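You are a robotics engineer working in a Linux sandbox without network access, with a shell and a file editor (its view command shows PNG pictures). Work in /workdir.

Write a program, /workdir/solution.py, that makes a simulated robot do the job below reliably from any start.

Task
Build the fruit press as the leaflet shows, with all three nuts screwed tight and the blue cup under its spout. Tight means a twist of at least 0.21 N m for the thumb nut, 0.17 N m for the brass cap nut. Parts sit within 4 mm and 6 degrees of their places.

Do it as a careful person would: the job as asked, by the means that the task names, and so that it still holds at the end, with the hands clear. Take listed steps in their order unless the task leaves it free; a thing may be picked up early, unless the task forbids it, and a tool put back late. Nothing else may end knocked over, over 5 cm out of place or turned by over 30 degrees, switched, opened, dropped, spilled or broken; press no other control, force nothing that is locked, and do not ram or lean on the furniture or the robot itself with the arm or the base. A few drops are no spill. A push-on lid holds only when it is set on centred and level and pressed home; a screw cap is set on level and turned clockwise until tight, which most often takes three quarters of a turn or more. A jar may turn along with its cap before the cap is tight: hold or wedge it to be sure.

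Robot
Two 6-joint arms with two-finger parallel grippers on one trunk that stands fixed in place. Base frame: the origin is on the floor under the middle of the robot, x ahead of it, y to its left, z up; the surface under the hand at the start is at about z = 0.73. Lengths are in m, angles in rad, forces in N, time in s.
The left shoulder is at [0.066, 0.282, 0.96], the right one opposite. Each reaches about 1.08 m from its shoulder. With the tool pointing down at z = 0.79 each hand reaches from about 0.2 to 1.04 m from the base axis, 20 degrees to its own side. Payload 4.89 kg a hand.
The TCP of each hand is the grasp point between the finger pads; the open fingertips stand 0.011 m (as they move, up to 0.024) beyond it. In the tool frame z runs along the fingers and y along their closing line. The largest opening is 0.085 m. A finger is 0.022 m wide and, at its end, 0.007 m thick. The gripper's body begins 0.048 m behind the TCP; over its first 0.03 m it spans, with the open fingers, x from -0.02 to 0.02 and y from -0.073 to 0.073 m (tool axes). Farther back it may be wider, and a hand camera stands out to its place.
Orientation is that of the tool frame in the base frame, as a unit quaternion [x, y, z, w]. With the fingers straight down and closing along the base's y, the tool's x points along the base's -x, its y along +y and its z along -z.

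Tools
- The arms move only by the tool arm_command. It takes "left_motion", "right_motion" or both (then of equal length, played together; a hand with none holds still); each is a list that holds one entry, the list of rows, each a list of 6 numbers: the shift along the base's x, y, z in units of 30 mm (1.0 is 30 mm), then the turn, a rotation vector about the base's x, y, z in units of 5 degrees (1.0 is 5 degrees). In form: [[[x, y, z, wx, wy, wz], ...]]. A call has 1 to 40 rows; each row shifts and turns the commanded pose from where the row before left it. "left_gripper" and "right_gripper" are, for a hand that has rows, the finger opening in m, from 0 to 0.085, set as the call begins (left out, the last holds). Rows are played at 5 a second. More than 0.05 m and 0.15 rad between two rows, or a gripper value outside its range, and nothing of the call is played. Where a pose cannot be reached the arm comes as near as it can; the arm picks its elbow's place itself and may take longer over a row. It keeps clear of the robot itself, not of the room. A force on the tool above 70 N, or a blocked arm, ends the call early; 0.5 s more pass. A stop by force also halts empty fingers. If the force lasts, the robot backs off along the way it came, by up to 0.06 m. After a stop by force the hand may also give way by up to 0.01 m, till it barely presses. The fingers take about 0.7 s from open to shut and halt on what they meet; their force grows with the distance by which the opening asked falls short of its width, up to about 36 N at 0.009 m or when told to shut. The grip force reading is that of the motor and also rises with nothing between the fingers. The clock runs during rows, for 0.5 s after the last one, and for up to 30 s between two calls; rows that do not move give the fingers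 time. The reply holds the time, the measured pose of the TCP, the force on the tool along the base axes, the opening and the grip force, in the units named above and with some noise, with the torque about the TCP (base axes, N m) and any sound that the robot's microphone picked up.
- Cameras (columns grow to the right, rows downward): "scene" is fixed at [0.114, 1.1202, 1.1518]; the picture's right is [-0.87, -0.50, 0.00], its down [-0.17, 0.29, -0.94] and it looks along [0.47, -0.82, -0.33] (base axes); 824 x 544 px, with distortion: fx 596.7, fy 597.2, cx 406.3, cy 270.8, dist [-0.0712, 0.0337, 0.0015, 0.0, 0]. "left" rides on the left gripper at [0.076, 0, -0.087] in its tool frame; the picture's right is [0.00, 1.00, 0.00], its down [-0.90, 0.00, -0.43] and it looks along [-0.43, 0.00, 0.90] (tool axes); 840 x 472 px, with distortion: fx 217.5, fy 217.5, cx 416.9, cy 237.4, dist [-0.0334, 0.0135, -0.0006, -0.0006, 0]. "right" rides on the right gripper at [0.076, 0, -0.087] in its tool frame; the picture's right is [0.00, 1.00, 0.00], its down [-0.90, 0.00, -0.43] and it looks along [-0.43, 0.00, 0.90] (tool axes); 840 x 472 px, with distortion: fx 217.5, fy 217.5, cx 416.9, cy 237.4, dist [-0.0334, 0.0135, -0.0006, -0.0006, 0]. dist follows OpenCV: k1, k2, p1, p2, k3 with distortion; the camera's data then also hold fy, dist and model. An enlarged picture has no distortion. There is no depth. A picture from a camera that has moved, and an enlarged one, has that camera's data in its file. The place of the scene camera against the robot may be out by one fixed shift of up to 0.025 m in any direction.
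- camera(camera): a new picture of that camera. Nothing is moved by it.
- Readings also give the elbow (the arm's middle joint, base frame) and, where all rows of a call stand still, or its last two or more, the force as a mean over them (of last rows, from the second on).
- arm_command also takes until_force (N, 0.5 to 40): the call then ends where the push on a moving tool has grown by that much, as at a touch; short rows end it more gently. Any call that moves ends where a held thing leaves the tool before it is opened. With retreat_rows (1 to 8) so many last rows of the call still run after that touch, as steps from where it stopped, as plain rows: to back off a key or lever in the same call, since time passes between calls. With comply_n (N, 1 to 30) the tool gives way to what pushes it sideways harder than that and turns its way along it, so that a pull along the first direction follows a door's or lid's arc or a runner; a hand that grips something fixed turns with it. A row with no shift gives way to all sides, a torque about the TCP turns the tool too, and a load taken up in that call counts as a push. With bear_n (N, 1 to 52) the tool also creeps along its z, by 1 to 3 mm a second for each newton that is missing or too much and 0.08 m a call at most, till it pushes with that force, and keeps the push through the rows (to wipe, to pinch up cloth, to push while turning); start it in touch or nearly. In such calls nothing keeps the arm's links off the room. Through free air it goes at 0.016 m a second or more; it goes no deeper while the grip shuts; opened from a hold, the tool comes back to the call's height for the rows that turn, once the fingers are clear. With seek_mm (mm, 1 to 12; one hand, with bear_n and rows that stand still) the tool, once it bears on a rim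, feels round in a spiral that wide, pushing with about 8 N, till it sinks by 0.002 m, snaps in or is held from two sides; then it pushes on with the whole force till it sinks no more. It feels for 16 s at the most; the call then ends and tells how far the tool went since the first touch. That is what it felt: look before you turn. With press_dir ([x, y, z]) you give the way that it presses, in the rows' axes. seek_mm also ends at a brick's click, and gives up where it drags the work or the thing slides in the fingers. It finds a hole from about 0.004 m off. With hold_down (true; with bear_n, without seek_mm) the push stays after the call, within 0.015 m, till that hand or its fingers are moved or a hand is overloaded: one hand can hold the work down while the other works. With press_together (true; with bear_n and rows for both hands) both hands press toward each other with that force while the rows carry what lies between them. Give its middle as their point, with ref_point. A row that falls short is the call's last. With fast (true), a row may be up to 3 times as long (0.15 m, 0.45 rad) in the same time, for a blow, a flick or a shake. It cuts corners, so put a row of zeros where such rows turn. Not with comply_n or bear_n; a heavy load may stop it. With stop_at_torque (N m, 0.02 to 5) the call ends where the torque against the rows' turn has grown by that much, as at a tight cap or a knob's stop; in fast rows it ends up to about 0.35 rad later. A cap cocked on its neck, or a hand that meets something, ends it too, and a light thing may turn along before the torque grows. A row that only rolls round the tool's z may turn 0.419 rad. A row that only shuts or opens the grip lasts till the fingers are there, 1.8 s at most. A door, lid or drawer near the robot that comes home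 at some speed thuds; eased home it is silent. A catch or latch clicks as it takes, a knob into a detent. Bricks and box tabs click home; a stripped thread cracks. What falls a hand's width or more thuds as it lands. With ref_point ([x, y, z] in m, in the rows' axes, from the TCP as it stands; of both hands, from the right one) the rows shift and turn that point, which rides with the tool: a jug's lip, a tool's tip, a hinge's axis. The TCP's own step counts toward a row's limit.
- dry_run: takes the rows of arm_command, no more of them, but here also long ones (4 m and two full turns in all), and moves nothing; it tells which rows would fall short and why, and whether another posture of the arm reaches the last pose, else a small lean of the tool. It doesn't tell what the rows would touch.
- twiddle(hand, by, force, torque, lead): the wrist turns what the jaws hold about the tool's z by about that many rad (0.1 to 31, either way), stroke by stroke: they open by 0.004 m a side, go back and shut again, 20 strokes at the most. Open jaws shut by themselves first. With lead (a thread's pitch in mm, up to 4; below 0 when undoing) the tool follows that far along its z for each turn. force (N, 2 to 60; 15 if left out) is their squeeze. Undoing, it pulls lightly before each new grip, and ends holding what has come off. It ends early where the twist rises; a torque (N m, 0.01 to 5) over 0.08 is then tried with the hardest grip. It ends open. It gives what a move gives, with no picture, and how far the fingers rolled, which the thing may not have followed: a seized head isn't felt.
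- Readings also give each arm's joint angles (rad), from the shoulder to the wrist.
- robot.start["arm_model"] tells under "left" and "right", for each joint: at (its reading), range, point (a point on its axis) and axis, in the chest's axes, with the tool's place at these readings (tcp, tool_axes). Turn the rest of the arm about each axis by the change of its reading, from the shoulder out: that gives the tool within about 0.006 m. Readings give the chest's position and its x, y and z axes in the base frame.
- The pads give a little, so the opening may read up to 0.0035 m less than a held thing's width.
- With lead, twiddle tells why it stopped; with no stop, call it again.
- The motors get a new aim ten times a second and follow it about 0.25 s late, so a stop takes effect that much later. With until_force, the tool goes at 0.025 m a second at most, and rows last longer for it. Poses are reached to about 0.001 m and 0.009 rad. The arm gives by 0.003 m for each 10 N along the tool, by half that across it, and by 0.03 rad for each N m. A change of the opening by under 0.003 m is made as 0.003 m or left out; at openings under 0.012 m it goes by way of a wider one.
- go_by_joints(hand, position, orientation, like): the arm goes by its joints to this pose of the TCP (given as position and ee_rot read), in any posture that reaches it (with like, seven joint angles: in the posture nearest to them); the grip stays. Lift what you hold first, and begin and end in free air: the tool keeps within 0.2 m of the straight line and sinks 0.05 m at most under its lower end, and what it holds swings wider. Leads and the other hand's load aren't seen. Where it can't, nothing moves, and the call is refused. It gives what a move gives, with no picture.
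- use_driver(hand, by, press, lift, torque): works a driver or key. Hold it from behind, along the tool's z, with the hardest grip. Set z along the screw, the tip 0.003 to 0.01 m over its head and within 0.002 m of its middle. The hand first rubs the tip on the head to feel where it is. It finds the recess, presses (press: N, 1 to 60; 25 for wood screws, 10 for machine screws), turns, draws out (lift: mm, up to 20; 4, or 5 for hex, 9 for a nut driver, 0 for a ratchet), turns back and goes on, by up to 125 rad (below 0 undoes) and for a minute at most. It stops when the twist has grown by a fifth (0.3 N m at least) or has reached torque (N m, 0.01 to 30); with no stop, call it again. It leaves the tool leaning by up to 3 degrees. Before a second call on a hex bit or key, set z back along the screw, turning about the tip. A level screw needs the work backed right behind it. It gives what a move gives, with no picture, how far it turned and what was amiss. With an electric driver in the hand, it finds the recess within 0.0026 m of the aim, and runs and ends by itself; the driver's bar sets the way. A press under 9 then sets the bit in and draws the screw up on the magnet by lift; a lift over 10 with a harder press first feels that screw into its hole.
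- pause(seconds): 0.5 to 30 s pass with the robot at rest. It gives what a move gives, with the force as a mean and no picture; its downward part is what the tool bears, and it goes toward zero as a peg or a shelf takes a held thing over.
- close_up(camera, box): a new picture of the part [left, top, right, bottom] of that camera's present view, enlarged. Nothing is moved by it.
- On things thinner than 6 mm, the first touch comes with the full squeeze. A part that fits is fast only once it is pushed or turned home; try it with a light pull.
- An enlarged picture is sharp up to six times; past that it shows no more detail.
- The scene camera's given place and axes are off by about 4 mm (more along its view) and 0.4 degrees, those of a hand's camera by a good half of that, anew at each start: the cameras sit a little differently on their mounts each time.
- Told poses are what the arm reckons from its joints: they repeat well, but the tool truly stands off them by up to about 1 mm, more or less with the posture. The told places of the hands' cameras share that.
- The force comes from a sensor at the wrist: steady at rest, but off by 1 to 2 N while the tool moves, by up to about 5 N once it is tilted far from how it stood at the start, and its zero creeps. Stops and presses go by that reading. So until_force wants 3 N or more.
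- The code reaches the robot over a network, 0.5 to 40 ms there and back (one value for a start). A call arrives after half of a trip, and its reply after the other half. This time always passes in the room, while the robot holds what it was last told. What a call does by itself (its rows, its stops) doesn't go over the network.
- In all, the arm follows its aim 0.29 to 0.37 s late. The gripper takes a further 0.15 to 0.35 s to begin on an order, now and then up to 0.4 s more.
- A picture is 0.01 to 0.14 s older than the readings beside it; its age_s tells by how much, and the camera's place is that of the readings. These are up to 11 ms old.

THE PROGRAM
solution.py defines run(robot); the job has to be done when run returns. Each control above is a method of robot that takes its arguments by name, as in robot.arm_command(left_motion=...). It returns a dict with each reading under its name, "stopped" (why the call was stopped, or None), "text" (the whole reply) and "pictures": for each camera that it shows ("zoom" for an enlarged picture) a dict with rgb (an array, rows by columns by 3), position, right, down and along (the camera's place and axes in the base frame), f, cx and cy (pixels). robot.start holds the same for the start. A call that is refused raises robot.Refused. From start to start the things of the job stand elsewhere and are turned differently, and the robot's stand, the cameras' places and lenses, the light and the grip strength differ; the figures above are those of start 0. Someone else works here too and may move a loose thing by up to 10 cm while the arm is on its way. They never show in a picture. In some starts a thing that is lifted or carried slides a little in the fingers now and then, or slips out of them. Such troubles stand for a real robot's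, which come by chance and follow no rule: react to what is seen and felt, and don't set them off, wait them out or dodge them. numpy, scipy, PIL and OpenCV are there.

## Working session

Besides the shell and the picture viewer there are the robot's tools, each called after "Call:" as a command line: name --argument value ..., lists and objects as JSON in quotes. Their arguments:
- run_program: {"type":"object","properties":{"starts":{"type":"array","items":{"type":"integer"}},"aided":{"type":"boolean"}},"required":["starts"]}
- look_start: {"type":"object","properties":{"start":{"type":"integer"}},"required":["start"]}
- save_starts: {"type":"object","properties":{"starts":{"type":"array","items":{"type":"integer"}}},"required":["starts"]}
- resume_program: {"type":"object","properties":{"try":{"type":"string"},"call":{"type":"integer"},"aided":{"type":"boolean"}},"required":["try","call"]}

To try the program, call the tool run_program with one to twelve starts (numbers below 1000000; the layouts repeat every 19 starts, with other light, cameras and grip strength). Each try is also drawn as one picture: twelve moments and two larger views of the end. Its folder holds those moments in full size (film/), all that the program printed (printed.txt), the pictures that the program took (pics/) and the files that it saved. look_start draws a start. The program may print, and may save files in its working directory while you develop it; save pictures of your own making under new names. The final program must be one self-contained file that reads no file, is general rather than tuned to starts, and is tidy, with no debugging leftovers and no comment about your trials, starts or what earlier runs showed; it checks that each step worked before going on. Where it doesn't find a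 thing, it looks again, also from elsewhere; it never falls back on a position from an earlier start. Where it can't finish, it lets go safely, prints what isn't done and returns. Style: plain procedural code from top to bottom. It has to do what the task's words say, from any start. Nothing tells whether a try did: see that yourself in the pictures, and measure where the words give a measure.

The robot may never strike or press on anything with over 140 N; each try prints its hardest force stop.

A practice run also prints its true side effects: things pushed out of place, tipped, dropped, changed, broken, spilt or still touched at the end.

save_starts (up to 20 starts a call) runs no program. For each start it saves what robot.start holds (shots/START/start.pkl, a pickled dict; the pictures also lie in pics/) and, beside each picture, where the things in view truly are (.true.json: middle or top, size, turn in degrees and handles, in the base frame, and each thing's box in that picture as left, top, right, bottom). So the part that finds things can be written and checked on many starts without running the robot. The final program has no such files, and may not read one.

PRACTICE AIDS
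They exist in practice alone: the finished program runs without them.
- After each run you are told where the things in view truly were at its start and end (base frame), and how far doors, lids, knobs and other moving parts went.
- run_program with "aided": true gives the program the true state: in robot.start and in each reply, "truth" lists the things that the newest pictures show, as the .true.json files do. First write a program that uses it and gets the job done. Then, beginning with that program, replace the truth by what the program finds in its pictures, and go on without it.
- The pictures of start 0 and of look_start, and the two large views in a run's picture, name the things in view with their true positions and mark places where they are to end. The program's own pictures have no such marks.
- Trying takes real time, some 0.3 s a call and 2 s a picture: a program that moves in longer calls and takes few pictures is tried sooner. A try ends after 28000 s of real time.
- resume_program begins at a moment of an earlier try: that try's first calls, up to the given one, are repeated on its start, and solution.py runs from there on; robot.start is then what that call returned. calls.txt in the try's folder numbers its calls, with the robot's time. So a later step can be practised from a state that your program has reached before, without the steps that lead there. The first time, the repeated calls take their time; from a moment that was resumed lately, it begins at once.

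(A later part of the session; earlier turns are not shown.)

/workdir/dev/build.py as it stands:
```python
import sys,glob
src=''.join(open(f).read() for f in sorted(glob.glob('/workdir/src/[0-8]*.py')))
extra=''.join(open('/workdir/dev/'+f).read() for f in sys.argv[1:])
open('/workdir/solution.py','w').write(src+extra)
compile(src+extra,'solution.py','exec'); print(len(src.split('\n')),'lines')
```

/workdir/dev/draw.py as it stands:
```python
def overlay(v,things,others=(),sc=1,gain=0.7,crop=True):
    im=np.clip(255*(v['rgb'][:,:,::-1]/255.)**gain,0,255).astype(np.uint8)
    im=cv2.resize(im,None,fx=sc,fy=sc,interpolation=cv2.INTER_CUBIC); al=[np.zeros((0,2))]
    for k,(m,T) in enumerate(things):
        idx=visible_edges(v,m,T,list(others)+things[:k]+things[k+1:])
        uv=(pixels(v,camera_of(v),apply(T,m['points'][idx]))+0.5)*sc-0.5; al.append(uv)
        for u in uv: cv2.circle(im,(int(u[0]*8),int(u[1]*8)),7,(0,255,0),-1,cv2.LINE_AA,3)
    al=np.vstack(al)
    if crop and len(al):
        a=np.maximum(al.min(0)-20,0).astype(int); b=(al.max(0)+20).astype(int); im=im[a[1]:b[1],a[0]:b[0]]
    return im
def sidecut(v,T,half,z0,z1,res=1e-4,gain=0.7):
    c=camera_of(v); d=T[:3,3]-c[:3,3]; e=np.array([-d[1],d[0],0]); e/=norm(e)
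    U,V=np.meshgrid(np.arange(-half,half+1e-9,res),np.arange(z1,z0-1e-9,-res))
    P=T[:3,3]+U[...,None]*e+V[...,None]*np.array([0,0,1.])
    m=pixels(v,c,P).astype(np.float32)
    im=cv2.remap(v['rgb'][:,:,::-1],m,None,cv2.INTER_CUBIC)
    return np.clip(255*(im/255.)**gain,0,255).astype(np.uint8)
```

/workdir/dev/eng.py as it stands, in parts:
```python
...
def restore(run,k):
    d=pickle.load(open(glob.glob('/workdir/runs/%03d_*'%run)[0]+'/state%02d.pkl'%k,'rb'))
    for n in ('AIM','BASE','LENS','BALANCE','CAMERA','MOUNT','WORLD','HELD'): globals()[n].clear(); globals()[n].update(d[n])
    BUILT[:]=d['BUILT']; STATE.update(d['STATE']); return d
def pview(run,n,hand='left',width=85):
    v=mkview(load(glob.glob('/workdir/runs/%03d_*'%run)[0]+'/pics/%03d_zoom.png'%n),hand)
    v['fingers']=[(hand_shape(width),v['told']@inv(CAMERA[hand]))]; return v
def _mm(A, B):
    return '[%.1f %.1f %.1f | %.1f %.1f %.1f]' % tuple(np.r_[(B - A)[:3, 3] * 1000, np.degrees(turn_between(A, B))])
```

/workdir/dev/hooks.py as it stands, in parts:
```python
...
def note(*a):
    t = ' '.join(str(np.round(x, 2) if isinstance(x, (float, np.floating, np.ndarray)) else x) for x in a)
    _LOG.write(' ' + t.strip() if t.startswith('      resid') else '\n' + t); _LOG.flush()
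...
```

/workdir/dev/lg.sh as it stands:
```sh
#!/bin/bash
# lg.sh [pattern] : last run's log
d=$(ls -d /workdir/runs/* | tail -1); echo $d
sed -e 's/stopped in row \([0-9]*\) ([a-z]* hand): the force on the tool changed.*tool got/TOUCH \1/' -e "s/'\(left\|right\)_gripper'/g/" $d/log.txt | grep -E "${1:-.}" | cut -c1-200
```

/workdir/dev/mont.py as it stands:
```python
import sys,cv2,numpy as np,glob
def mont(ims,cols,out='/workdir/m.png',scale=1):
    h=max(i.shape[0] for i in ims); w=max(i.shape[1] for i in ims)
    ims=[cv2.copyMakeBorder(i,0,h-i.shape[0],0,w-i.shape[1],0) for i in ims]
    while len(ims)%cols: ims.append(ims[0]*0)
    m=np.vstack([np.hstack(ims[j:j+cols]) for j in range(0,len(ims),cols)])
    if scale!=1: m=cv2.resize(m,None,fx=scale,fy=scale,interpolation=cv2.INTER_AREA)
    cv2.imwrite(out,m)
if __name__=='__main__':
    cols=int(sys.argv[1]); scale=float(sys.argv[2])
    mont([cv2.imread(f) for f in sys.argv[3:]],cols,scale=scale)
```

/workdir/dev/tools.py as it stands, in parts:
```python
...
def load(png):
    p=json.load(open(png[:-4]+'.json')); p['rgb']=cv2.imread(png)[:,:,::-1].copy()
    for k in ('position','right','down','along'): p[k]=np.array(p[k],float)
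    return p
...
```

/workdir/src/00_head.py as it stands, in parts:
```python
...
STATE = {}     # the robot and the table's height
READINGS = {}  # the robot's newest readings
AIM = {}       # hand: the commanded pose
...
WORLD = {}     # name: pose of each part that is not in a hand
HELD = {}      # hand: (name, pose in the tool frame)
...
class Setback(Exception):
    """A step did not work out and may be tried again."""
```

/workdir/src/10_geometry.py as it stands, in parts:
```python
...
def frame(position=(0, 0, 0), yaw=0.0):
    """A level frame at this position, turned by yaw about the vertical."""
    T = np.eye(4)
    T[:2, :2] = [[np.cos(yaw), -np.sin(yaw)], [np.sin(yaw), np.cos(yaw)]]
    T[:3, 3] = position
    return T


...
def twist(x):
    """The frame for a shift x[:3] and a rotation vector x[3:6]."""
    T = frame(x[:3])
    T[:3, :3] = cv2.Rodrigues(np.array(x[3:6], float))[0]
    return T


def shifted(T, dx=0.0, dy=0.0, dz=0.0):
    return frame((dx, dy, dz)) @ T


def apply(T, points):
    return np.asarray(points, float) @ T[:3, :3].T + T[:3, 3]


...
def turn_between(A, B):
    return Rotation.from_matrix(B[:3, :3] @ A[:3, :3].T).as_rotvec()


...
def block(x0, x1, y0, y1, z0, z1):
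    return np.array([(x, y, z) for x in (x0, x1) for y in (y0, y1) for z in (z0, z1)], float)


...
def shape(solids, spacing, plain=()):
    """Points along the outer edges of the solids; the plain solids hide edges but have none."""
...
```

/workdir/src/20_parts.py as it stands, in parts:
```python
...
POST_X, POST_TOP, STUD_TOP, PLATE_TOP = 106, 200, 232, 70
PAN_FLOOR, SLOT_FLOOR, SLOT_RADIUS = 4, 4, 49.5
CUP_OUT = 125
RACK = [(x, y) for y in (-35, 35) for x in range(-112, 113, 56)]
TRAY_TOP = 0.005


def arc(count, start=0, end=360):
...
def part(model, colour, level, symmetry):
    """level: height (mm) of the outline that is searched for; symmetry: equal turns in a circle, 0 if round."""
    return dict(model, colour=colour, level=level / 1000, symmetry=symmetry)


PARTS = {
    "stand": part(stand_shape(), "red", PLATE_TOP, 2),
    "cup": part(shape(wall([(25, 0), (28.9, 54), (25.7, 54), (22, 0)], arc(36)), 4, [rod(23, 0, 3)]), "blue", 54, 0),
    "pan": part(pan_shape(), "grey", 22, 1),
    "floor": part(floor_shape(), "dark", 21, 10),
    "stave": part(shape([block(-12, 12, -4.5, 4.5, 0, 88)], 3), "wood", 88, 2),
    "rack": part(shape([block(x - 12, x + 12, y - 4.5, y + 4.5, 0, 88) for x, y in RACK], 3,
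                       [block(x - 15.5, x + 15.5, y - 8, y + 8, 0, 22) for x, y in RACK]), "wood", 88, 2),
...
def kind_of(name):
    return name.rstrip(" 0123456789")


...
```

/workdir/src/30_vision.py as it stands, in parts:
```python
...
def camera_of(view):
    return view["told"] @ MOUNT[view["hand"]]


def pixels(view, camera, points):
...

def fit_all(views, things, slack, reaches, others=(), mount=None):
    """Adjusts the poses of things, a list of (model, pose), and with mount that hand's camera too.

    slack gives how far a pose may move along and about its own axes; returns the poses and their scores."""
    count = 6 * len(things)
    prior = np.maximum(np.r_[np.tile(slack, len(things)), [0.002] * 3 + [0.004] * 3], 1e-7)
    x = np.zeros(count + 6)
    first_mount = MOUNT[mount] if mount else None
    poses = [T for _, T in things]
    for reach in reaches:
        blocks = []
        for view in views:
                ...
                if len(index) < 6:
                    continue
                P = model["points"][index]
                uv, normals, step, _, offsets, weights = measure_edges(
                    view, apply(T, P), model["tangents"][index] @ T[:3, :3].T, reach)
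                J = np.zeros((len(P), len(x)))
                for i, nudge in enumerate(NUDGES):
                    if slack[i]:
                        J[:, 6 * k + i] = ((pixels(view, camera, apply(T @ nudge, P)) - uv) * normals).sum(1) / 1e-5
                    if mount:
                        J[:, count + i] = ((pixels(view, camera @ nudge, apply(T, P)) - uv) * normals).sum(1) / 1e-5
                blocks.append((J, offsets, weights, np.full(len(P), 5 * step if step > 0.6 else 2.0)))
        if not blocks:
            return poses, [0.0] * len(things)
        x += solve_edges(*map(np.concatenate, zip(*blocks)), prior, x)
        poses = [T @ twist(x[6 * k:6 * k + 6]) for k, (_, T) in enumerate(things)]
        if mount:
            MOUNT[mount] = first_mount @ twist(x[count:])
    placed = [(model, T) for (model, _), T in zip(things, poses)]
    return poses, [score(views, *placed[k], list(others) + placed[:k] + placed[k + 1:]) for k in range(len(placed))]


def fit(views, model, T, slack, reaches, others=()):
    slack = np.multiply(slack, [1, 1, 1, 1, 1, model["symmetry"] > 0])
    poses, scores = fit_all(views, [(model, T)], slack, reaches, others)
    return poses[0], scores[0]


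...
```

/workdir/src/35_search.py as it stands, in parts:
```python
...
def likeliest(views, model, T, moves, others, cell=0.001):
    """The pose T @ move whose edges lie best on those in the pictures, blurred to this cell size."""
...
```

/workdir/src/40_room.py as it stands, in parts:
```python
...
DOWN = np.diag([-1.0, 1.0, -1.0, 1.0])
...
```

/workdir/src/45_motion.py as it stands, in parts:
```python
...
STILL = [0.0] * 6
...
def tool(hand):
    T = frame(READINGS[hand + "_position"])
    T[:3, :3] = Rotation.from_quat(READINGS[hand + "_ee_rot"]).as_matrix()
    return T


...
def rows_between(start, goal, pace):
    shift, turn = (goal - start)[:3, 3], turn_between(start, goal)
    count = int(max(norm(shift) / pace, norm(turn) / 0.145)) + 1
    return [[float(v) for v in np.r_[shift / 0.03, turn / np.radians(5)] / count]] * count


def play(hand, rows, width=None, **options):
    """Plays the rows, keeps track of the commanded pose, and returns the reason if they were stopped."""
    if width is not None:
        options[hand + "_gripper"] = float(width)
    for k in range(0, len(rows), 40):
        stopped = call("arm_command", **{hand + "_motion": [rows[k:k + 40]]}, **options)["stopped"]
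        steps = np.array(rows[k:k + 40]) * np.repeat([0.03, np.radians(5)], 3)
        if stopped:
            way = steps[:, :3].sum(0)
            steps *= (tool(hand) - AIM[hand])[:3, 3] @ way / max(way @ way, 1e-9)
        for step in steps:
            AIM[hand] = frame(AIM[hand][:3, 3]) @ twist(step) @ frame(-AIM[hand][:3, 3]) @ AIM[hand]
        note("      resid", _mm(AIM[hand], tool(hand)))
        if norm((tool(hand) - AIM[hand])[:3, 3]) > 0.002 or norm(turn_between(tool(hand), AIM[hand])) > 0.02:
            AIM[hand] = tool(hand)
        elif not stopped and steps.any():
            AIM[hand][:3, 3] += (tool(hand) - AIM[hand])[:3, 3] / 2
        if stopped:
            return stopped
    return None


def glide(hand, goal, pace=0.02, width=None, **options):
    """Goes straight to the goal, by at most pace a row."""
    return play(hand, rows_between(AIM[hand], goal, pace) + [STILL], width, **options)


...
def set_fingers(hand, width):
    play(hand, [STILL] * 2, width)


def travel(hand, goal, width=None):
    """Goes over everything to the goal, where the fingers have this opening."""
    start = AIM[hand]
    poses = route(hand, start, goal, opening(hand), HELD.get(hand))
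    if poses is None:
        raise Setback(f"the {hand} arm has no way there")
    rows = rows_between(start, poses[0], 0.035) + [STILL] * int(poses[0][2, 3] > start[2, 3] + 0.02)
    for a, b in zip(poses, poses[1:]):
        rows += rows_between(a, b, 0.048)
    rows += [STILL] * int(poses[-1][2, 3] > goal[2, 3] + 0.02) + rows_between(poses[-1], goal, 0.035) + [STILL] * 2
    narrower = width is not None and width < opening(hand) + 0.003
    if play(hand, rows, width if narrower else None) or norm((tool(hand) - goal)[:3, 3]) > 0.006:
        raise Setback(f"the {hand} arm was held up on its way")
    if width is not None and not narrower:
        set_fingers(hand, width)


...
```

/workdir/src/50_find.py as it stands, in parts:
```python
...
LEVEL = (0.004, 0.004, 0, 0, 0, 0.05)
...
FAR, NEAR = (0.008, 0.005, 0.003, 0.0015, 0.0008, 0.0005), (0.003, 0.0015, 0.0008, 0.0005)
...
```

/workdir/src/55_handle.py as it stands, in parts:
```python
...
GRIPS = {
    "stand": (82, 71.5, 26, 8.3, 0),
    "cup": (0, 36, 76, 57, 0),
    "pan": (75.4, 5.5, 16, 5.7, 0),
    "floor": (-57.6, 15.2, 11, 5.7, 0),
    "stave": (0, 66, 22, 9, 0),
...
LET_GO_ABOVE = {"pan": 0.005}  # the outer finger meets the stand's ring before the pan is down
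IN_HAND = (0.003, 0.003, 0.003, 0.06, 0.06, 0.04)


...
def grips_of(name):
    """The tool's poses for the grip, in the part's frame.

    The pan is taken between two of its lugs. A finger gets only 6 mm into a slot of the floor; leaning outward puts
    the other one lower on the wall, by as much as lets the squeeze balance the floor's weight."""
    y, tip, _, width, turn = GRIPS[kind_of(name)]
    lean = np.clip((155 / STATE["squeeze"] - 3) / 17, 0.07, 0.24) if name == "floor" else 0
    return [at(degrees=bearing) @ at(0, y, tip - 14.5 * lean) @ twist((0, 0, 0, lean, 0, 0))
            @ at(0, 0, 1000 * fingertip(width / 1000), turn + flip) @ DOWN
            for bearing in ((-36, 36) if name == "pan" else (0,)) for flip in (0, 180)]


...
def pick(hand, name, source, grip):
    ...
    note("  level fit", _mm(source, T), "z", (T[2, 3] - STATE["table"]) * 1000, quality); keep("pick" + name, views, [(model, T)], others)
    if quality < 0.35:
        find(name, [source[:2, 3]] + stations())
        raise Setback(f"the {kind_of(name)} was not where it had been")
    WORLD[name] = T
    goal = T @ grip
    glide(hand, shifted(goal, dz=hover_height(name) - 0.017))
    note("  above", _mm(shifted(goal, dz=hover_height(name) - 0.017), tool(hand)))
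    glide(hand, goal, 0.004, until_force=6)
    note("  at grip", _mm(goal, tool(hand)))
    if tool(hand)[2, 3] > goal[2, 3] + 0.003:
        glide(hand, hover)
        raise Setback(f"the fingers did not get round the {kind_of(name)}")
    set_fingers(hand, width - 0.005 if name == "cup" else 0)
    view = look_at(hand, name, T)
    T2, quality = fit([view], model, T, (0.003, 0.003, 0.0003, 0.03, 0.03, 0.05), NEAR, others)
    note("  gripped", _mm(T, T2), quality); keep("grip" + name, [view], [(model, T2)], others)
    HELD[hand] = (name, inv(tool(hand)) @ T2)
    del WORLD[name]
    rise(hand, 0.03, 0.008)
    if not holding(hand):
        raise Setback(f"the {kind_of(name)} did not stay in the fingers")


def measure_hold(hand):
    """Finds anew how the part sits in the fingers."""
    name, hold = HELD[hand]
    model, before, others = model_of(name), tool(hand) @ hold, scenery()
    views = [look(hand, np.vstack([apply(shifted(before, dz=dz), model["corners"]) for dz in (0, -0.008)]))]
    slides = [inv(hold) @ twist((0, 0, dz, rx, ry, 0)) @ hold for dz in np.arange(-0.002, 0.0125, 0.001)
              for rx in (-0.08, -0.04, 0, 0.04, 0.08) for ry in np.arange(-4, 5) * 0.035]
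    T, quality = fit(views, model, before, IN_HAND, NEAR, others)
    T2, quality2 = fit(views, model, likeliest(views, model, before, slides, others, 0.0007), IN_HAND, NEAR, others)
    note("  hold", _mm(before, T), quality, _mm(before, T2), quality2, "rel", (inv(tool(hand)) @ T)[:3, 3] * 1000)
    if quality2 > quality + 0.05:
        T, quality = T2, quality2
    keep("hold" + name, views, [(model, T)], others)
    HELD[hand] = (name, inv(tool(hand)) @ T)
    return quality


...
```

View /workdir/m.png

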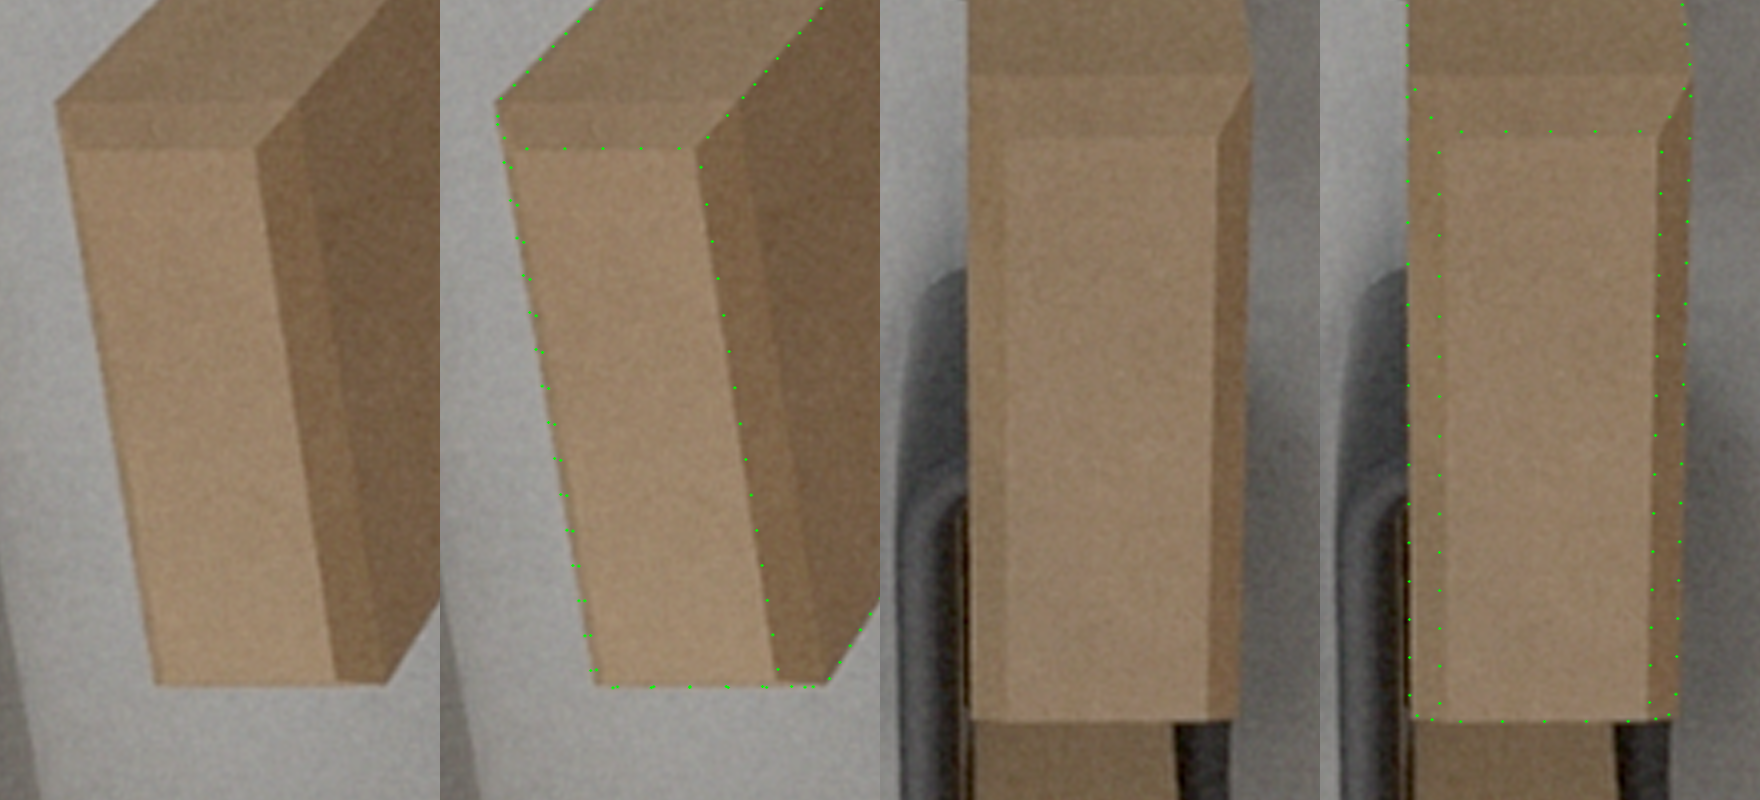

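```bash
cd /workdir && python - <<'E'
p='src/20_parts.py'; s=open(p).read()
s=s.replace("PAN_FLOOR, SLOT_FLOOR, SLOT_RADIUS = 4, 4, 49.5","PAN_FLOOR, SLOT_FLOOR, SLOT_RADIUS = 4, 5, 49.5")
s=s.replace("TRAY_TOP = 0.005\n","TRAY_TOP = 0.005\nSTAVE = np.vstack([block(-12, 12, -4.5, 4.5, 2.2, 85.8), block(-10.9, 10.9, -3.4, 3.4, 0, 88)])\n")
s=s.replace("part(shape([block(-12, 12, -4.5, 4.5, 0, 88)], 3)","part(shape([STAVE], 2)").replace("[block(x - 12, x + 12, y - 4.5, y + 4.5, 0, 88) for x, y in RACK]","[STAVE + (x, y, 0) for x, y in RACK]")
open(p,'w').write(s)
p='src/30_vision.py'; s=open(p).read()
s=s.replace("others=(), mount=None):","others=(), mount=None, pivot=np.eye(4)):")
s=s.replace("slack gives how far a pose may move along and about its own axes; returns the poses and their scores.","slack gives how far a pose may move along and about the axes of pivot, a frame in the thing's own.\n    Returns the poses and their scores.")
s=s.replace("                        J[:, 6 * k + i] = ((pixels(view, camera, apply(T @ nudge, P)) - uv) * normals).sum(1) / 1e-5","                        moved = apply(T @ pivot @ nudge @ inv(pivot), P)\n                        J[:, 6 * k + i] = ((pixels(view, camera, moved) - uv) * normals).sum(1) / 1e-5")
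s=s.replace("poses = [T @ twist(x[6 * k:6 * k + 6]) for","poses = [T @ pivot @ twist(x[6 * k:6 * k + 6]) @ inv(pivot) for")
s=s.replace("def fit(views, model, T, slack, reaches, others=()):","def fit(views, model, T, slack, reaches, others=(), pivot=np.eye(4)):").replace("slack, reaches, others)\n    return poses[0]","slack, reaches, others, pivot=pivot)\n    return poses[0]")
open(p,'w').write(s)
E
cat > /tmp/a.py <<'E'
exec(open('/workdir/dev/eng.py').read())
restore(18,4); m=PARTS['stave']
for n in (133,154,175):
    v=pview(18,n,width=9); tl=v['fingers'][0][1]; hold=frame((0,0,0.089))@DOWN
    for flip in (0,):
        T=tl@hold; piv=inv(hold)@frame((0,0,0.013))
        for sl in ((0,0,0.003,0,0.05,0),(0,0.001,0.003,0,0.05,0),(0.001,0.001,0.003,0,0.05,0),(0,0.001,0.003,0.02,0.05,0)):
            T2,q=fit([v],m,T,sl,NEAR,(),piv); print(n,_mm(hold,inv(tl)@T2),round(q,2))
E
python /tmp/a.py
```

```text
133 [2.2 0.0 1.2 | 0.0 1.7 0.0] 0.74
133 [2.1 0.2 1.3 | -0.0 1.6 -0.0] 0.8
133 [2.4 0.1 -0.0 | 0.0 0.8 0.0] 0.8
133 [2.3 0.0 1.0 | 0.2 1.7 0.0] 0.78
154 [0.7 -0.0 0.1 | -0.0 0.5 0.0] 0.7
154 [0.6 0.2 0.1 | 0.0 0.5 0.0] 0.78
154 [0.8 0.2 -0.4 | -0.0 0.3 0.0] 0.78
154 [0.7 0.0 0.2 | 0.1 0.5 -0.0] 0.76
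175 [0.4 0.0 -1.2 | -0.0 0.3 0.0] 0.72
175 [0.3 0.2 -1.2 | -0.0 0.3 0.0] 0.78
175 [0.5 0.2 -1.5 | -0.0 0.2 0.0] 0.81
175 [0.4 -0.0 -1.2 | 0.2 0.3 -0.0] 0.81
```

```bash
cd /workdir && python - <<'E'
p='src/55_handle.py'; s=open(p).read()
s=s.replace("IN_HAND = (0.003, 0.003, 0.003, 0.06, 0.06, 0.04)\n","")
s=s.replace("(155 / STATE","(165 / STATE")
a=s.index("    glide(hand, goal, 0.004, until_force=6)"); b=s.index("    del WORLD[name]")
s=s[:a]+'''    glide(hand, shifted(goal, dz=-0.0012 * (name == "floor")), 0.004, until_force=4)
    note("  at grip", _mm(goal, tool(hand)))
    if tool(hand)[2, 3] > goal[2, 3] + 0.003:
        glide(hand, hover)
        raise Setback(f"the fingers did not get round the {kind_of(name)}")
    set_fingers(hand, width - 0.005 if name == "cup" else 0)
    HELD[hand] = (name, frame((inv(tool(hand)) @ goal)[:3, 3] * (1, 0, 1)) @ inv(grip))
'''+s[b:]
a=s.index("    slides = ["); b=s.index('    note("  hold"')
s=s[:a]+'''    pinch = inv(hold) @ frame((0, 0, 0.015))
    sag = 0.06 * (GRIPS[kind_of(name)][0] != 0)
    slack = (0.001, 0.001, 0.003, sag, 0.05, 0.04 * (kind_of(name) != "stave"))
    slides = [pinch @ twist((0, 0, dz, rx, ry, 0)) @ inv(pinch) for dz in np.arange(-2, 13) * 0.001
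              for rx in np.unique(np.arange(-7, 8) * sag / 2) for ry in np.arange(-4, 5) * 0.035]
    T, quality = fit(views, model, before, slack, NEAR, others, pinch)
    T2, quality2 = fit(views, model, likeliest(views, model, before, slides, others, 0.0007), slack, NEAR, others, pinch)
'''+s[b:]
open(p,'w').write(s)
E
echo '{"first":6,"last":21,"from":"018_start17"}' > dev/cfg.json; python dev/build.py hooks.py x_steps.py
```

```text
1165 lines
```

Call:
resume_program --try "018_start17" --call 154

```text
start 17: the program ran to its end; ended at 281 s after 1 calls; force stops 0; side effects: none; picture: runs/019_start17/film.png
truly, at the start (base frame, m): fruit press stand middle [0.53, 0.25, 0.846], turned -92.0 degrees; tasting cup middle [0.406, 0.487, 0.762], turned -6.0 degrees; juice pan middle [0.606, 0.657, 0.746], turned -86.0 degrees; basket floor middle [0.435, 0.663, 0.745], turned -86.0 degrees; wooden stave middle [0.42, 0.047, 0.779], turned -90.0 degrees; wooden stave middle [0.42, -0.009, 0.779], turned -90.0 degrees; wooden stave middle [0.42, -0.065, 0.779], turned -90.0 degrees; wooden stave middle [0.42, -0.121, 0.779], turned -90.0 degrees; wooden stave middle [0.42, -0.177, 0.779], turned -90.0 degrees; wooden stave middle [0.49, 0.047, 0.779], turned -90.0 degrees; wooden stave middle [0.49, -0.009, 0.779], turned -90.0 degrees; wooden stave middle [0.49, -0.065, 0.779], turned -90.0 degrees; wooden stave middle [0.49, -0.121, 0.779], turned -90.0 degrees; wooden stave middle [0.49, -0.177, 0.779], turned -90.0 degrees; basket hoop middle [0.521, 0.494, 0.745], turned -86.0 degrees; press plunger middle [0.664, 0.498, 0.78], turned -86.0 degrees
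truly, at the end (base frame, m): fruit press stand middle [0.53, 0.25, 0.846], turned -92.0 degrees; tasting cup middle [0.405, 0.253, 0.757], turned -38.0 degrees; juice pan middle [0.51, 0.251, 0.811], turned -91.0 degrees; basket floor middle [0.53, 0.25, 0.814], turned -55.0 degrees; wooden stave middle [0.58, 0.25, 0.853], turned -91.0 degrees; wooden stave middle [0.57, 0.22, 0.853], turned 55.0 degrees; wooden stave middle [0.42, -0.065, 0.779], turned -90.0 degrees; wooden stave middle [0.42, -0.121, 0.779], turned -90.0 degrees; wooden stave middle [0.42, -0.177, 0.779], turned -90.0 degrees; wooden stave middle [0.571, 0.279, 0.853], turned 124.0 degrees; wooden stave middle [0.49, -0.009, 0.779], turned -90.0 degrees; wooden stave middle [0.49, -0.065, 0.779], turned -90.0 degrees; wooden stave middle [0.49, -0.121, 0.779], turned -90.0 degrees; wooden stave middle [0.49, -0.177, 0.779], turned -90.0 degrees; basket hoop middle [0.521, 0.494, 0.745], turned -86.0 degrees; press plunger middle [0.664, 0.498, 0.78], turned -86.0 degrees
```

```bash
cd /workdir && dev/lg.sh '^[^ ]|^  [^ ]|twi|rror' | grep -v '^  above\|free fit\|^left\|^right\|^chest' | sed 's/resid.*//'
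```

```text
/workdir/runs/019_start17
STEP 6 after call 154 real 153
== stave 7 left call 154 rolls -0.86 0.46
Traceback (most recent call last):
  File "solution.py", line 1214, in run
  File "solution.py", line 1148, in install
  File "solution.py", line 1018, in pick
  File "solution.py", line 720, in travel
<run_path>.Setback: the left arm was held up on its way
```

```bash
cd /workdir && grep '#' runs/019_start17/log.txt | cut -c1-400; tail -3 runs/019_start17/calls.txt; python - <<'E'
import pickle,numpy as np
d=pickle.load(open('/workdir/runs/018_start17/state06.pkl','rb')); print(d['AIM']['left'].round(4))
E
tail -8 runs/018_start17/log.txt | cut -c1-200
```

```text
    #155 281s arm l n=17 {'left_gripper': 0.022} [0.4886, -0.0643, 0.9127] F [0.1, 0.1, 0.0] w 0.0219 0.0  resid [-0.3 0.5 -6.6 | -0.2 -0.4 -0.0]
153 276.8 s arm_command
154 276.9 s close_up
155 281.2 s arm_command
[[-0.5485  0.8361 -0.0116  0.5716]
 [ 0.8358  0.5486  0.0214  0.2776]
 [ 0.0243  0.002  -0.9997  0.9412]
 [ 0.      0.      0.      1.    ]]
    #150 270s arm l n=2  [0.5716, 0.2779, 0.9167] F [-0.2, -0.3, -0.4] w 0.0087 28.8  resid [0.4 0.6 0.2 | -0.1 -0.3 0.3]
  above [0.4 0.6 0.2 | -0.1 -0.3 0.3]
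    #151 273s arm l n=11 {'until_force': 10} [0.5718, 0.2781, 0.8972] F [0.1, -0.6, 0.6] w 0.0087 29.1 stopped in row 11 (left hand): the force on the tool changed by as much as was asked; the command
  down [0.6 0.8 1.7 | -0.0 -0.4 0.3]
    #152 274s arm l n=2 {'left_gripper': 0.022} [0.5718, 0.2781, 0.8972] F [-0.2, -0.7, -0.2] w 0.0219 0.0  resid [0.6 0.7 -0.0 | -0.0 -0.4 0.3]
    #153 276s arm l n=6  [0.5719, 0.2779, 0.9411] F [0.0, -0.2, 0.3] w 0.0219 0.0  resid [0.7 0.5 -0.1 | -0.0 -0.4 0.3]
  check [-0.1 1.3 0.4 | -0.1 -0.0 -1.4] 0.82
STEP 6 after call 154 real 156
```

```bash
cd /workdir && python - <<'E'
p='src/45_motion.py'; s=open(p).read()
s=s.replace('''        if norm((tool(hand) - AIM[hand])[:3, 3]) > 0.002 or norm(turn_between(tool(hand), AIM[hand])) > 0.02:
            AIM[hand] = tool(hand)
        elif not stopped and steps.any():
''','''        free = norm(READINGS[hand + "_wrist_force"]) < 6
        if norm((tool(hand) - AIM[hand])[:3, 3]) > 0.002 or norm(turn_between(tool(hand), AIM[hand])) > 0.02:
            AIM[hand] = tool(hand) if stopped or free else AIM[hand]
        elif free and not stopped and steps.any():
''')
s=s.replace("rows_between(AIM[hand], goal, pace) + [STILL], width","rows_between(AIM[hand], goal, pace) + [STILL] * (1 + (\"until_force\" in options)), width")
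s=s.replace('''    if play(hand, rows, width if narrower else None) or norm((tool(hand) - goal)[:3, 3]) > 0.006:
''','''    stopped = play(hand, rows, width if narrower else None)
    if not stopped and norm((tool(hand) - goal)[:3, 3]) > 0.002:
        stopped = glide(hand, goal)
    if stopped or norm((tool(hand) - goal)[:3, 3]) > 0.006:
''')
open(p,'w').write(s)
E
python dev/build.py hooks.py x_steps.py
```

```text
1169 lines
```

Call:
resume_program --try "018_start17" --call 154

```text
start 17: the program ran to its end; ended at 628 s after 207 calls; force stops 0; side effects: none; picture: runs/020_start17/film.png
truly, at the start (base frame, m): fruit press stand middle [0.53, 0.25, 0.846], turned -92.0 degrees; tasting cup middle [0.406, 0.487, 0.762], turned -6.0 degrees; juice pan middle [0.606, 0.657, 0.746], turned -86.0 degrees; basket floor middle [0.435, 0.663, 0.745], turned -86.0 degrees; wooden stave middle [0.42, 0.047, 0.779], turned -90.0 degrees; wooden stave middle [0.42, -0.009, 0.779], turned -90.0 degrees; wooden stave middle [0.42, -0.065, 0.779], turned -90.0 degrees; wooden stave middle [0.42, -0.121, 0.779], turned -90.0 degrees; wooden stave middle [0.42, -0.177, 0.779], turned -90.0 degrees; wooden stave middle [0.49, 0.047, 0.779], turned -90.0 degrees; wooden stave middle [0.49, -0.009, 0.779], turned -90.0 degrees; wooden stave middle [0.49, -0.065, 0.779], turned -90.0 degrees; wooden stave middle [0.49, -0.121, 0.779], turned -90.0 degrees; wooden stave middle [0.49, -0.177, 0.779], turned -90.0 degrees; basket hoop middle [0.521, 0.494, 0.745], turned -86.0 degrees; press plunger middle [0.664, 0.498, 0.78], turned -86.0 degrees
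truly, at the end (base frame, m): fruit press stand middle [0.53, 0.25, 0.846], turned -92.0 degrees; tasting cup middle [0.405, 0.253, 0.757], turned -38.0 degrees; juice pan middle [0.51, 0.251, 0.811], turned -91.0 degrees; basket floor middle [0.531, 0.25, 0.814], turned -55.0 degrees; wooden stave middle [0.581, 0.25, 0.853], turned -92.0 degrees; wooden stave middle [0.569, 0.22, 0.854], turned 52.0 degrees; wooden stave middle [0.546, 0.204, 0.853], turned 18.0 degrees; wooden stave middle [0.516, 0.203, 0.853], turned -19.0 degrees; wooden stave middle [0.491, 0.221, 0.853], turned -55.0 degrees; wooden stave middle [0.572, 0.279, 0.853], turned 124.0 degrees; wooden stave middle [0.548, 0.297, 0.853], turned -19.0 degrees; wooden stave middle [0.516, 0.297, 0.853], turned 17.0 degrees; wooden stave middle [0.491, 0.28, 0.853], turned 53.0 degrees; wooden stave middle [0.482, 0.251, 0.853], turned -91.0 degrees; basket hoop middle [0.528, 0.251, 0.893], turned -174.0 degrees; press plunger middle [0.531, 0.25, 0.87], turned -101.0 degrees
```

```bash
cd /workdir && dev/lg.sh '^[^ ]|^  [^ ]|twi|rror' | grep -v '^  above\|free fit\|^left\|^right\|^chest' | sed 's/resid.*//'
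```

```text
/workdir/runs/020_start17
STEP 6 after call 154 real 0
== stave 7 left call 154 rolls -0.86 0.46
  level fit [0.7 -0.2 -0.2 | 0.0 0.0 0.1] z 4.77 0.8
  at grip [-0.2 0.1 0.3 | 0.1 -0.1 -0.1]
  hold [-1.0 0.1 0.4 | -0.1 0.2 -0.0] 0.76 [-1.0 0.1 0.4 | -0.1 0.2 -0.0] 0.76 rel [ 0.83  0.41 90.02]
  support floor [-0.3 0.7 0.0 | 0.0 0.0 0.4] 0.57
  down [0.9 -0.6 0.1 | -0.1 0.2 0.0]
  check [2.7 0.1 1.5 | 0.5 -1.9 -0.1] 0.71
STEP 7 after call 173 real 39
== stave 3 left call 173 rolls -1.01 -0.35
  level fit [0.8 -0.1 -0.2 | 0.0 0.0 0.1] z 4.76 0.77
  at grip [0.3 0.1 -0.4 | 0.3 0.0 -0.2]
  hold [-0.7 0.6 0.4 | -0.0 -0.0 -0.0] 0.82 [-0.7 0.6 0.4 | -0.0 -0.0 -0.0] 0.82 rel [ 0.68  0.32 89.46]
  support floor [0.4 0.1 0.0 | 0.0 0.0 0.2] 0.56
  down [0.5 -0.1 0.3 | 0.2 0.3 -0.2]
  check [2.0 -0.7 1.6 | -0.5 -1.7 -0.3] 0.72
STEP 8 after call 191 real 78
== stave 2 left call 191 rolls -0.93 0.28
  level fit [1.1 -0.0 0.3 | 0.0 0.0 0.1] z 5.31 0.77
  at grip [0.0 0.1 0.1 | 0.3 -0.2 -0.5]
  hold [-0.3 -0.1 0.0 | 0.0 -0.1 -0.0] 0.84 [-0.3 -0.1 0.0 | 0.0 -0.1 -0.0] 0.84 rel [ 2.800e-01 -1.000e-02  9.019e+01]
  support floor [-0.1 -0.6 0.0 | 0.0 0.0 0.0] 0.58
  down [0.1 -0.4 0.8 | 0.1 0.5 -0.4]
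  check [1.9 1.0 1.3 | 0.4 -2.2 -0.1] 0.7
STEP 9 after call 209 real 115
== stave 6 left call 209 rolls -0.79 -0.14
  level fit [1.1 -0.2 0.2 | 0.0 0.0 0.0] z 5.23 0.76
  at grip [0.2 -0.1 -0.3 | 0.5 -0.2 -0.3]
  hold [-0.2 0.2 0.2 | -0.1 -0.2 -0.0] 0.84 [-0.2 0.2 0.2 | -0.1 -0.2 -0.0] 0.84 rel [ 0.31  0.12 89.72]
  support floor [-0.1 0.1 0.0 | 0.0 0.0 0.0] 0.58
  down [-0.1 -0.2 0.3 | 0.3 0.1 -0.3]
  check [2.0 -0.7 1.4 | -0.7 -2.0 -0.2] 0.66
STEP 10 after call 227 real 155
== stave 1 left call 227 rolls -0.87 0.95
  level fit [1.1 0.3 0.9 | 0.0 0.0 0.0] z 5.86 0.78
  at grip [0.6 0.2 -0.1 | 0.2 -0.5 -0.3]
  hold [-0.3 0.1 -0.2 | 0.0 -0.0 -0.0] 0.84 [-0.2 0.1 -0.2 | 0.0 -0.0 -0.0] 0.84 rel [-0.1   0.27 90.24]
  support floor [0.1 0.1 0.0 | 0.0 0.0 0.1] 0.59
  down [0.4 -0.9 0.6 | -0.1 0.3 -0.3]
  check [1.5 1.6 1.4 | 1.9 -1.3 -0.3] 0.68
STEP 11 after call 245 real 194
== stave 5 left call 245 rolls -0.74 -0.8
  level fit [1.0 -0.1 0.3 | 0.0 0.0 0.1] z 5.26 0.7
  at grip [0.0 -0.5 0.2 | 0.2 -0.3 -0.2]
  hold [-0.4 0.4 0.5 | -0.1 -0.0 -0.0] 0.87 [-0.4 0.4 0.5 | -0.1 -0.0 -0.0] 0.87 rel [ 0.89 -0.12 89.87]
  support floor [0.3 -0.1 0.0 | 0.0 0.0 0.1] 0.61
  down [0.7 0.1 0.7 | 0.5 0.1 -0.3]
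  check [1.8 -1.0 1.5 | -1.4 -1.2 -0.3] 0.76
STEP 12 after call 263 real 230
== stave 0 left call 263 rolls -0.81 -1.49
  level fit [1.1 -0.0 0.1 | 0.0 0.0 0.1] z 5.08 0.7
  at grip [0.4 -0.1 -0.6 | 0.4 -0.2 -0.7]
  hold [-0.5 0.1 1.1 | -0.3 0.0 0.0] 0.8 [-0.5 0.1 1.1 | -0.3 0.0 0.0] 0.8 rel [ 0.17 -0.54 88.56]
  support floor [0.5 0.2 0.0 | 0.0 0.0 -0.2] 0.63
  down [0.2 0.2 1.4 | 0.5 -0.3 -0.3]
  check [0.2 -2.3 0.7 | -1.9 0.1 -0.2] 0.71
STEP 13 after call 281 real 267
== hoop left call 281 rolls -0.05 -0.94
  level fit [-0.0 -0.2 -0.2 | 0.0 0.0 0.0] z 4.83 0.62
  at grip [0.5 0.4 0.1 | 0.2 0.5 -0.2]
  hold [-0.6 -0.4 1.0 | -0.8 -0.1 -0.0] 0.72 [-0.6 -0.4 1.0 | -0.8 -0.1 0.0] 0.72 rel [  0.63 -53.38  33.18]
  support floor [0.1 -0.1 0.0 | 0.0 0.0 0.0] 0.57
  down [0.1 0.1 1.4 | 0.4 0.0 0.0]
  check [-2.1 1.0 1.3 | -1.4 -3.3 -0.0] 0.51
STEP 14 after call 300 real 311
== plunger left call 300 rolls -0.09 0.07
  level fit [0.2 0.3 0.0 | 0.0 0.0 -0.0] z 5.03 0.56
  at grip [0.1 0.3 0.1 | -0.0 0.2 -0.1]
  hold [0.4 -0.1 -0.2 | -0.0 -0.9 0.0] 0.56 [0.4 -0.1 -0.2 | -0.0 -1.0 0.0] 0.56 rel [-0.3  -0.13 91.53]
  support floor [-0.8 -0.6 0.0 | 0.0 0.0 -0.1] 0.56
  down [0.1 -0.1 -0.2 | 0.2 0.2 0.1]
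  check [0.6 -0.2 0.3 | 0.0 -0.1 0.0] 0.65
STEP 15 after call 319 real 353
== crossbar left call 319 rolls -0.3 -0.74
  level fit [1.1 0.9 -0.6 | 0.0 0.0 0.1] z 4.37 0.68
  at grip [-0.1 0.5 -0.2 | 0.4 -0.0 -0.0]
  hold [0.3 -0.9 -0.4 | 0.0 0.0 0.2] 0.55 [0.3 -0.9 -0.4 | 0.0 0.0 0.2] 0.55 rel [-1.34 -0.4  98.35]
  support stand [-0.3 -0.3 0.0 | 0.0 0.0 0.1] 0.7
  down [0.5 0.1 -1.3 | 0.3 0.1 0.3]
  check [0.4 0.9 -0.3 | -0.2 -0.3 0.1] 0.62
STEP 16 after call 337 real 392
== thumb nut 1 left call 337 rolls 0.09 0.08
  level fit [1.5 -0.3 3.1 | -5.4 -3.9 0.0] z 8.12 0.33
Traceback (most recent call last):
  File "solution.py", line 1218, in run
  File "solution.py", line 1152, in install
  File "solution.py", line 1032, in pick
<run_path>.Setback: the thumb nut was not where it had been
```

```bash
cd /workdir/runs/020_start17/ov; python /workdir/dev/mont.py 3 0.75 *sethoop_0.jpg *checkhoop_0.jpg *checkplunger* *checkcross* *pickthumb*; tail -12 ../log.txt | cut -c1-200 | head -3; grep -A14 "== hoop" ../log.txt | grep -c .; sed -n '/== hoop/,/STEP/p' ../log.txt | tail -7 | cut -c1-170
```

```text
    #359 624s arm l n=10  [0.4, 0.6604, 1.1393] F [0.2, -0.9, -0.2] w 0.0852 0.1  resid [-0.1 0.3 -0.8 | -0.1 0.5 0.4]
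    #360 628s arm r n=17 {'right_gripper': 0.085} [0.5696, -0.2729, 1.0611] F [-0.2, -0.6, -1.1] w 0.0852 0.0  resid [0.5 -0.6 0.9 | 0.0 0.5 -0.1]
Traceback (most recent call last):
15
  above [0.2 -0.1 -0.3 | 0.6 0.0 0.0]
    #297 504s arm l n=11 {'until_force': 10} [0.5749, 0.2808, 0.915] F [0.7, -1.3, 1.1] w 0.0168 29.0 stopped in row 10 (left hand): the force on the tool changed by as m
  down [0.1 0.1 1.4 | 0.4 0.0 0.0]
    #298 506s arm l n=2 {'left_gripper': 0.026} [0.5749, 0.2808, 0.915] F [0.0, -1.4, 0.3] w 0.0261 0.0  resid [0.1 0.2 -0.0 | 0.4 0.0 0.0]
    #299 507s arm l n=5  [0.5747, 0.2809, 0.9475] F [0.0, -0.7, -0.3] w 0.0261 0.0  resid [-0.1 0.3 0.5 | 0.3 -0.1 0.0]
  check [-2.1 1.0 1.3 | -1.4 -3.3 -0.0] 0.51
STEP 14 after call 300 real 311
```

View /workdir/m.png

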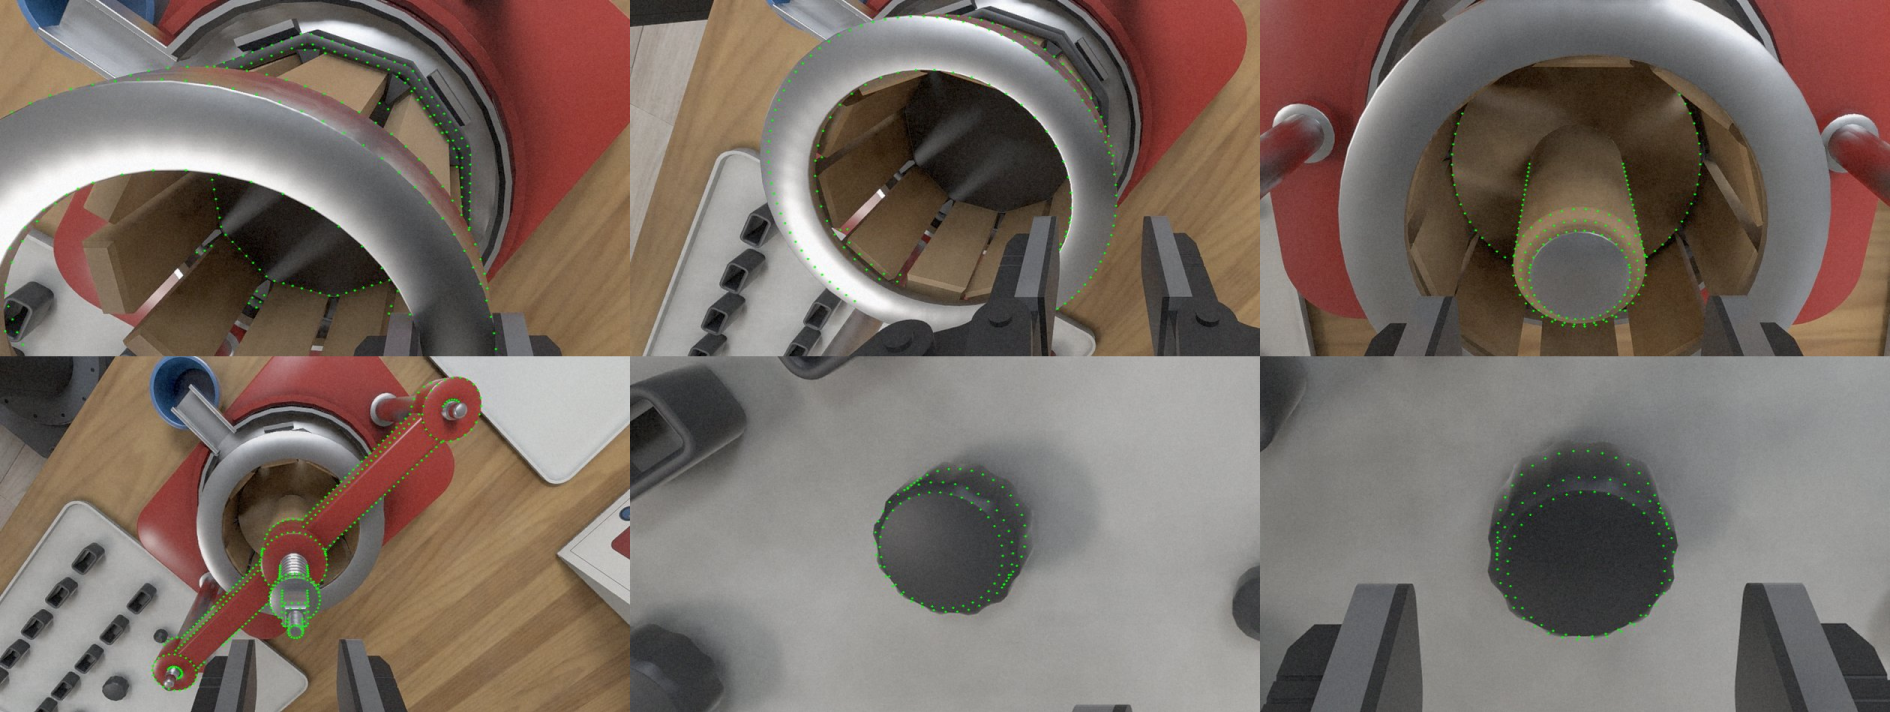

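```bash
cd /workdir && ls runs/020_start17/pics | grep png | tail -12 | tr '\n' ' '; ls runs/020_start17/film; cat > /tmp/a.py <<'E'
exec(open('/workdir/dev/eng.py').read())
restore(20,16)
fs=sorted(glob.glob('/workdir/runs/020_start17/pics/*_zoom.png')); ns=[int(f.split('/')[-1][:3]) for f in fs]
name='thumb nut 1'; T0=WORLD[name]; m=PARTS['thumb nut']; ims=[]
vs=[v for v in [pview(20,n,width=42) for n in ns[-16:]] if v['f']>900 and norm(camera_of(v)[:2,3]-T0[:2,3])<0.13][-2:]
print([ (v['f']) for v in vs])
T,q=fit(vs,m,T0,LEVEL,FAR[:4]); print(_mm(T0,T),q)
for v in vs:
    uv=pixels(v,camera_of(v),apply(T,[(0,0,0.012)]))[0].astype(int)*2
    for th in ([],[(m,T)]):
        im=overlay(v,th,sc=2,crop=False,gain=0.45); ims.append(im[max(0,uv[1]-300):uv[1]+300,max(0,uv[0]-290):uv[0]+290])
mont(ims,2)
E
python /tmp/a.py
```

```text
373_zoom.png 374_zoom.png 375_zoom.png 381_zoom.png 385_zoom.png 387_zoom.png 391_zoom.png 395_zoom.png 398_zoom.png 401_zoom.png 404_zoom.png 407_zoom.png 00_277s.png
01_292s.png
02_329s.png
03_347s.png
04_369s.png
05_413s.png
06_435s.png
07_483s.png
08_511s.png
09_539s.png
10_603s.png
11_628s.png
[1288.9, 1298.1]
[2.4 -0.5 0.0 | 0.0 0.0 0.0] 0.28469957106514454
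```

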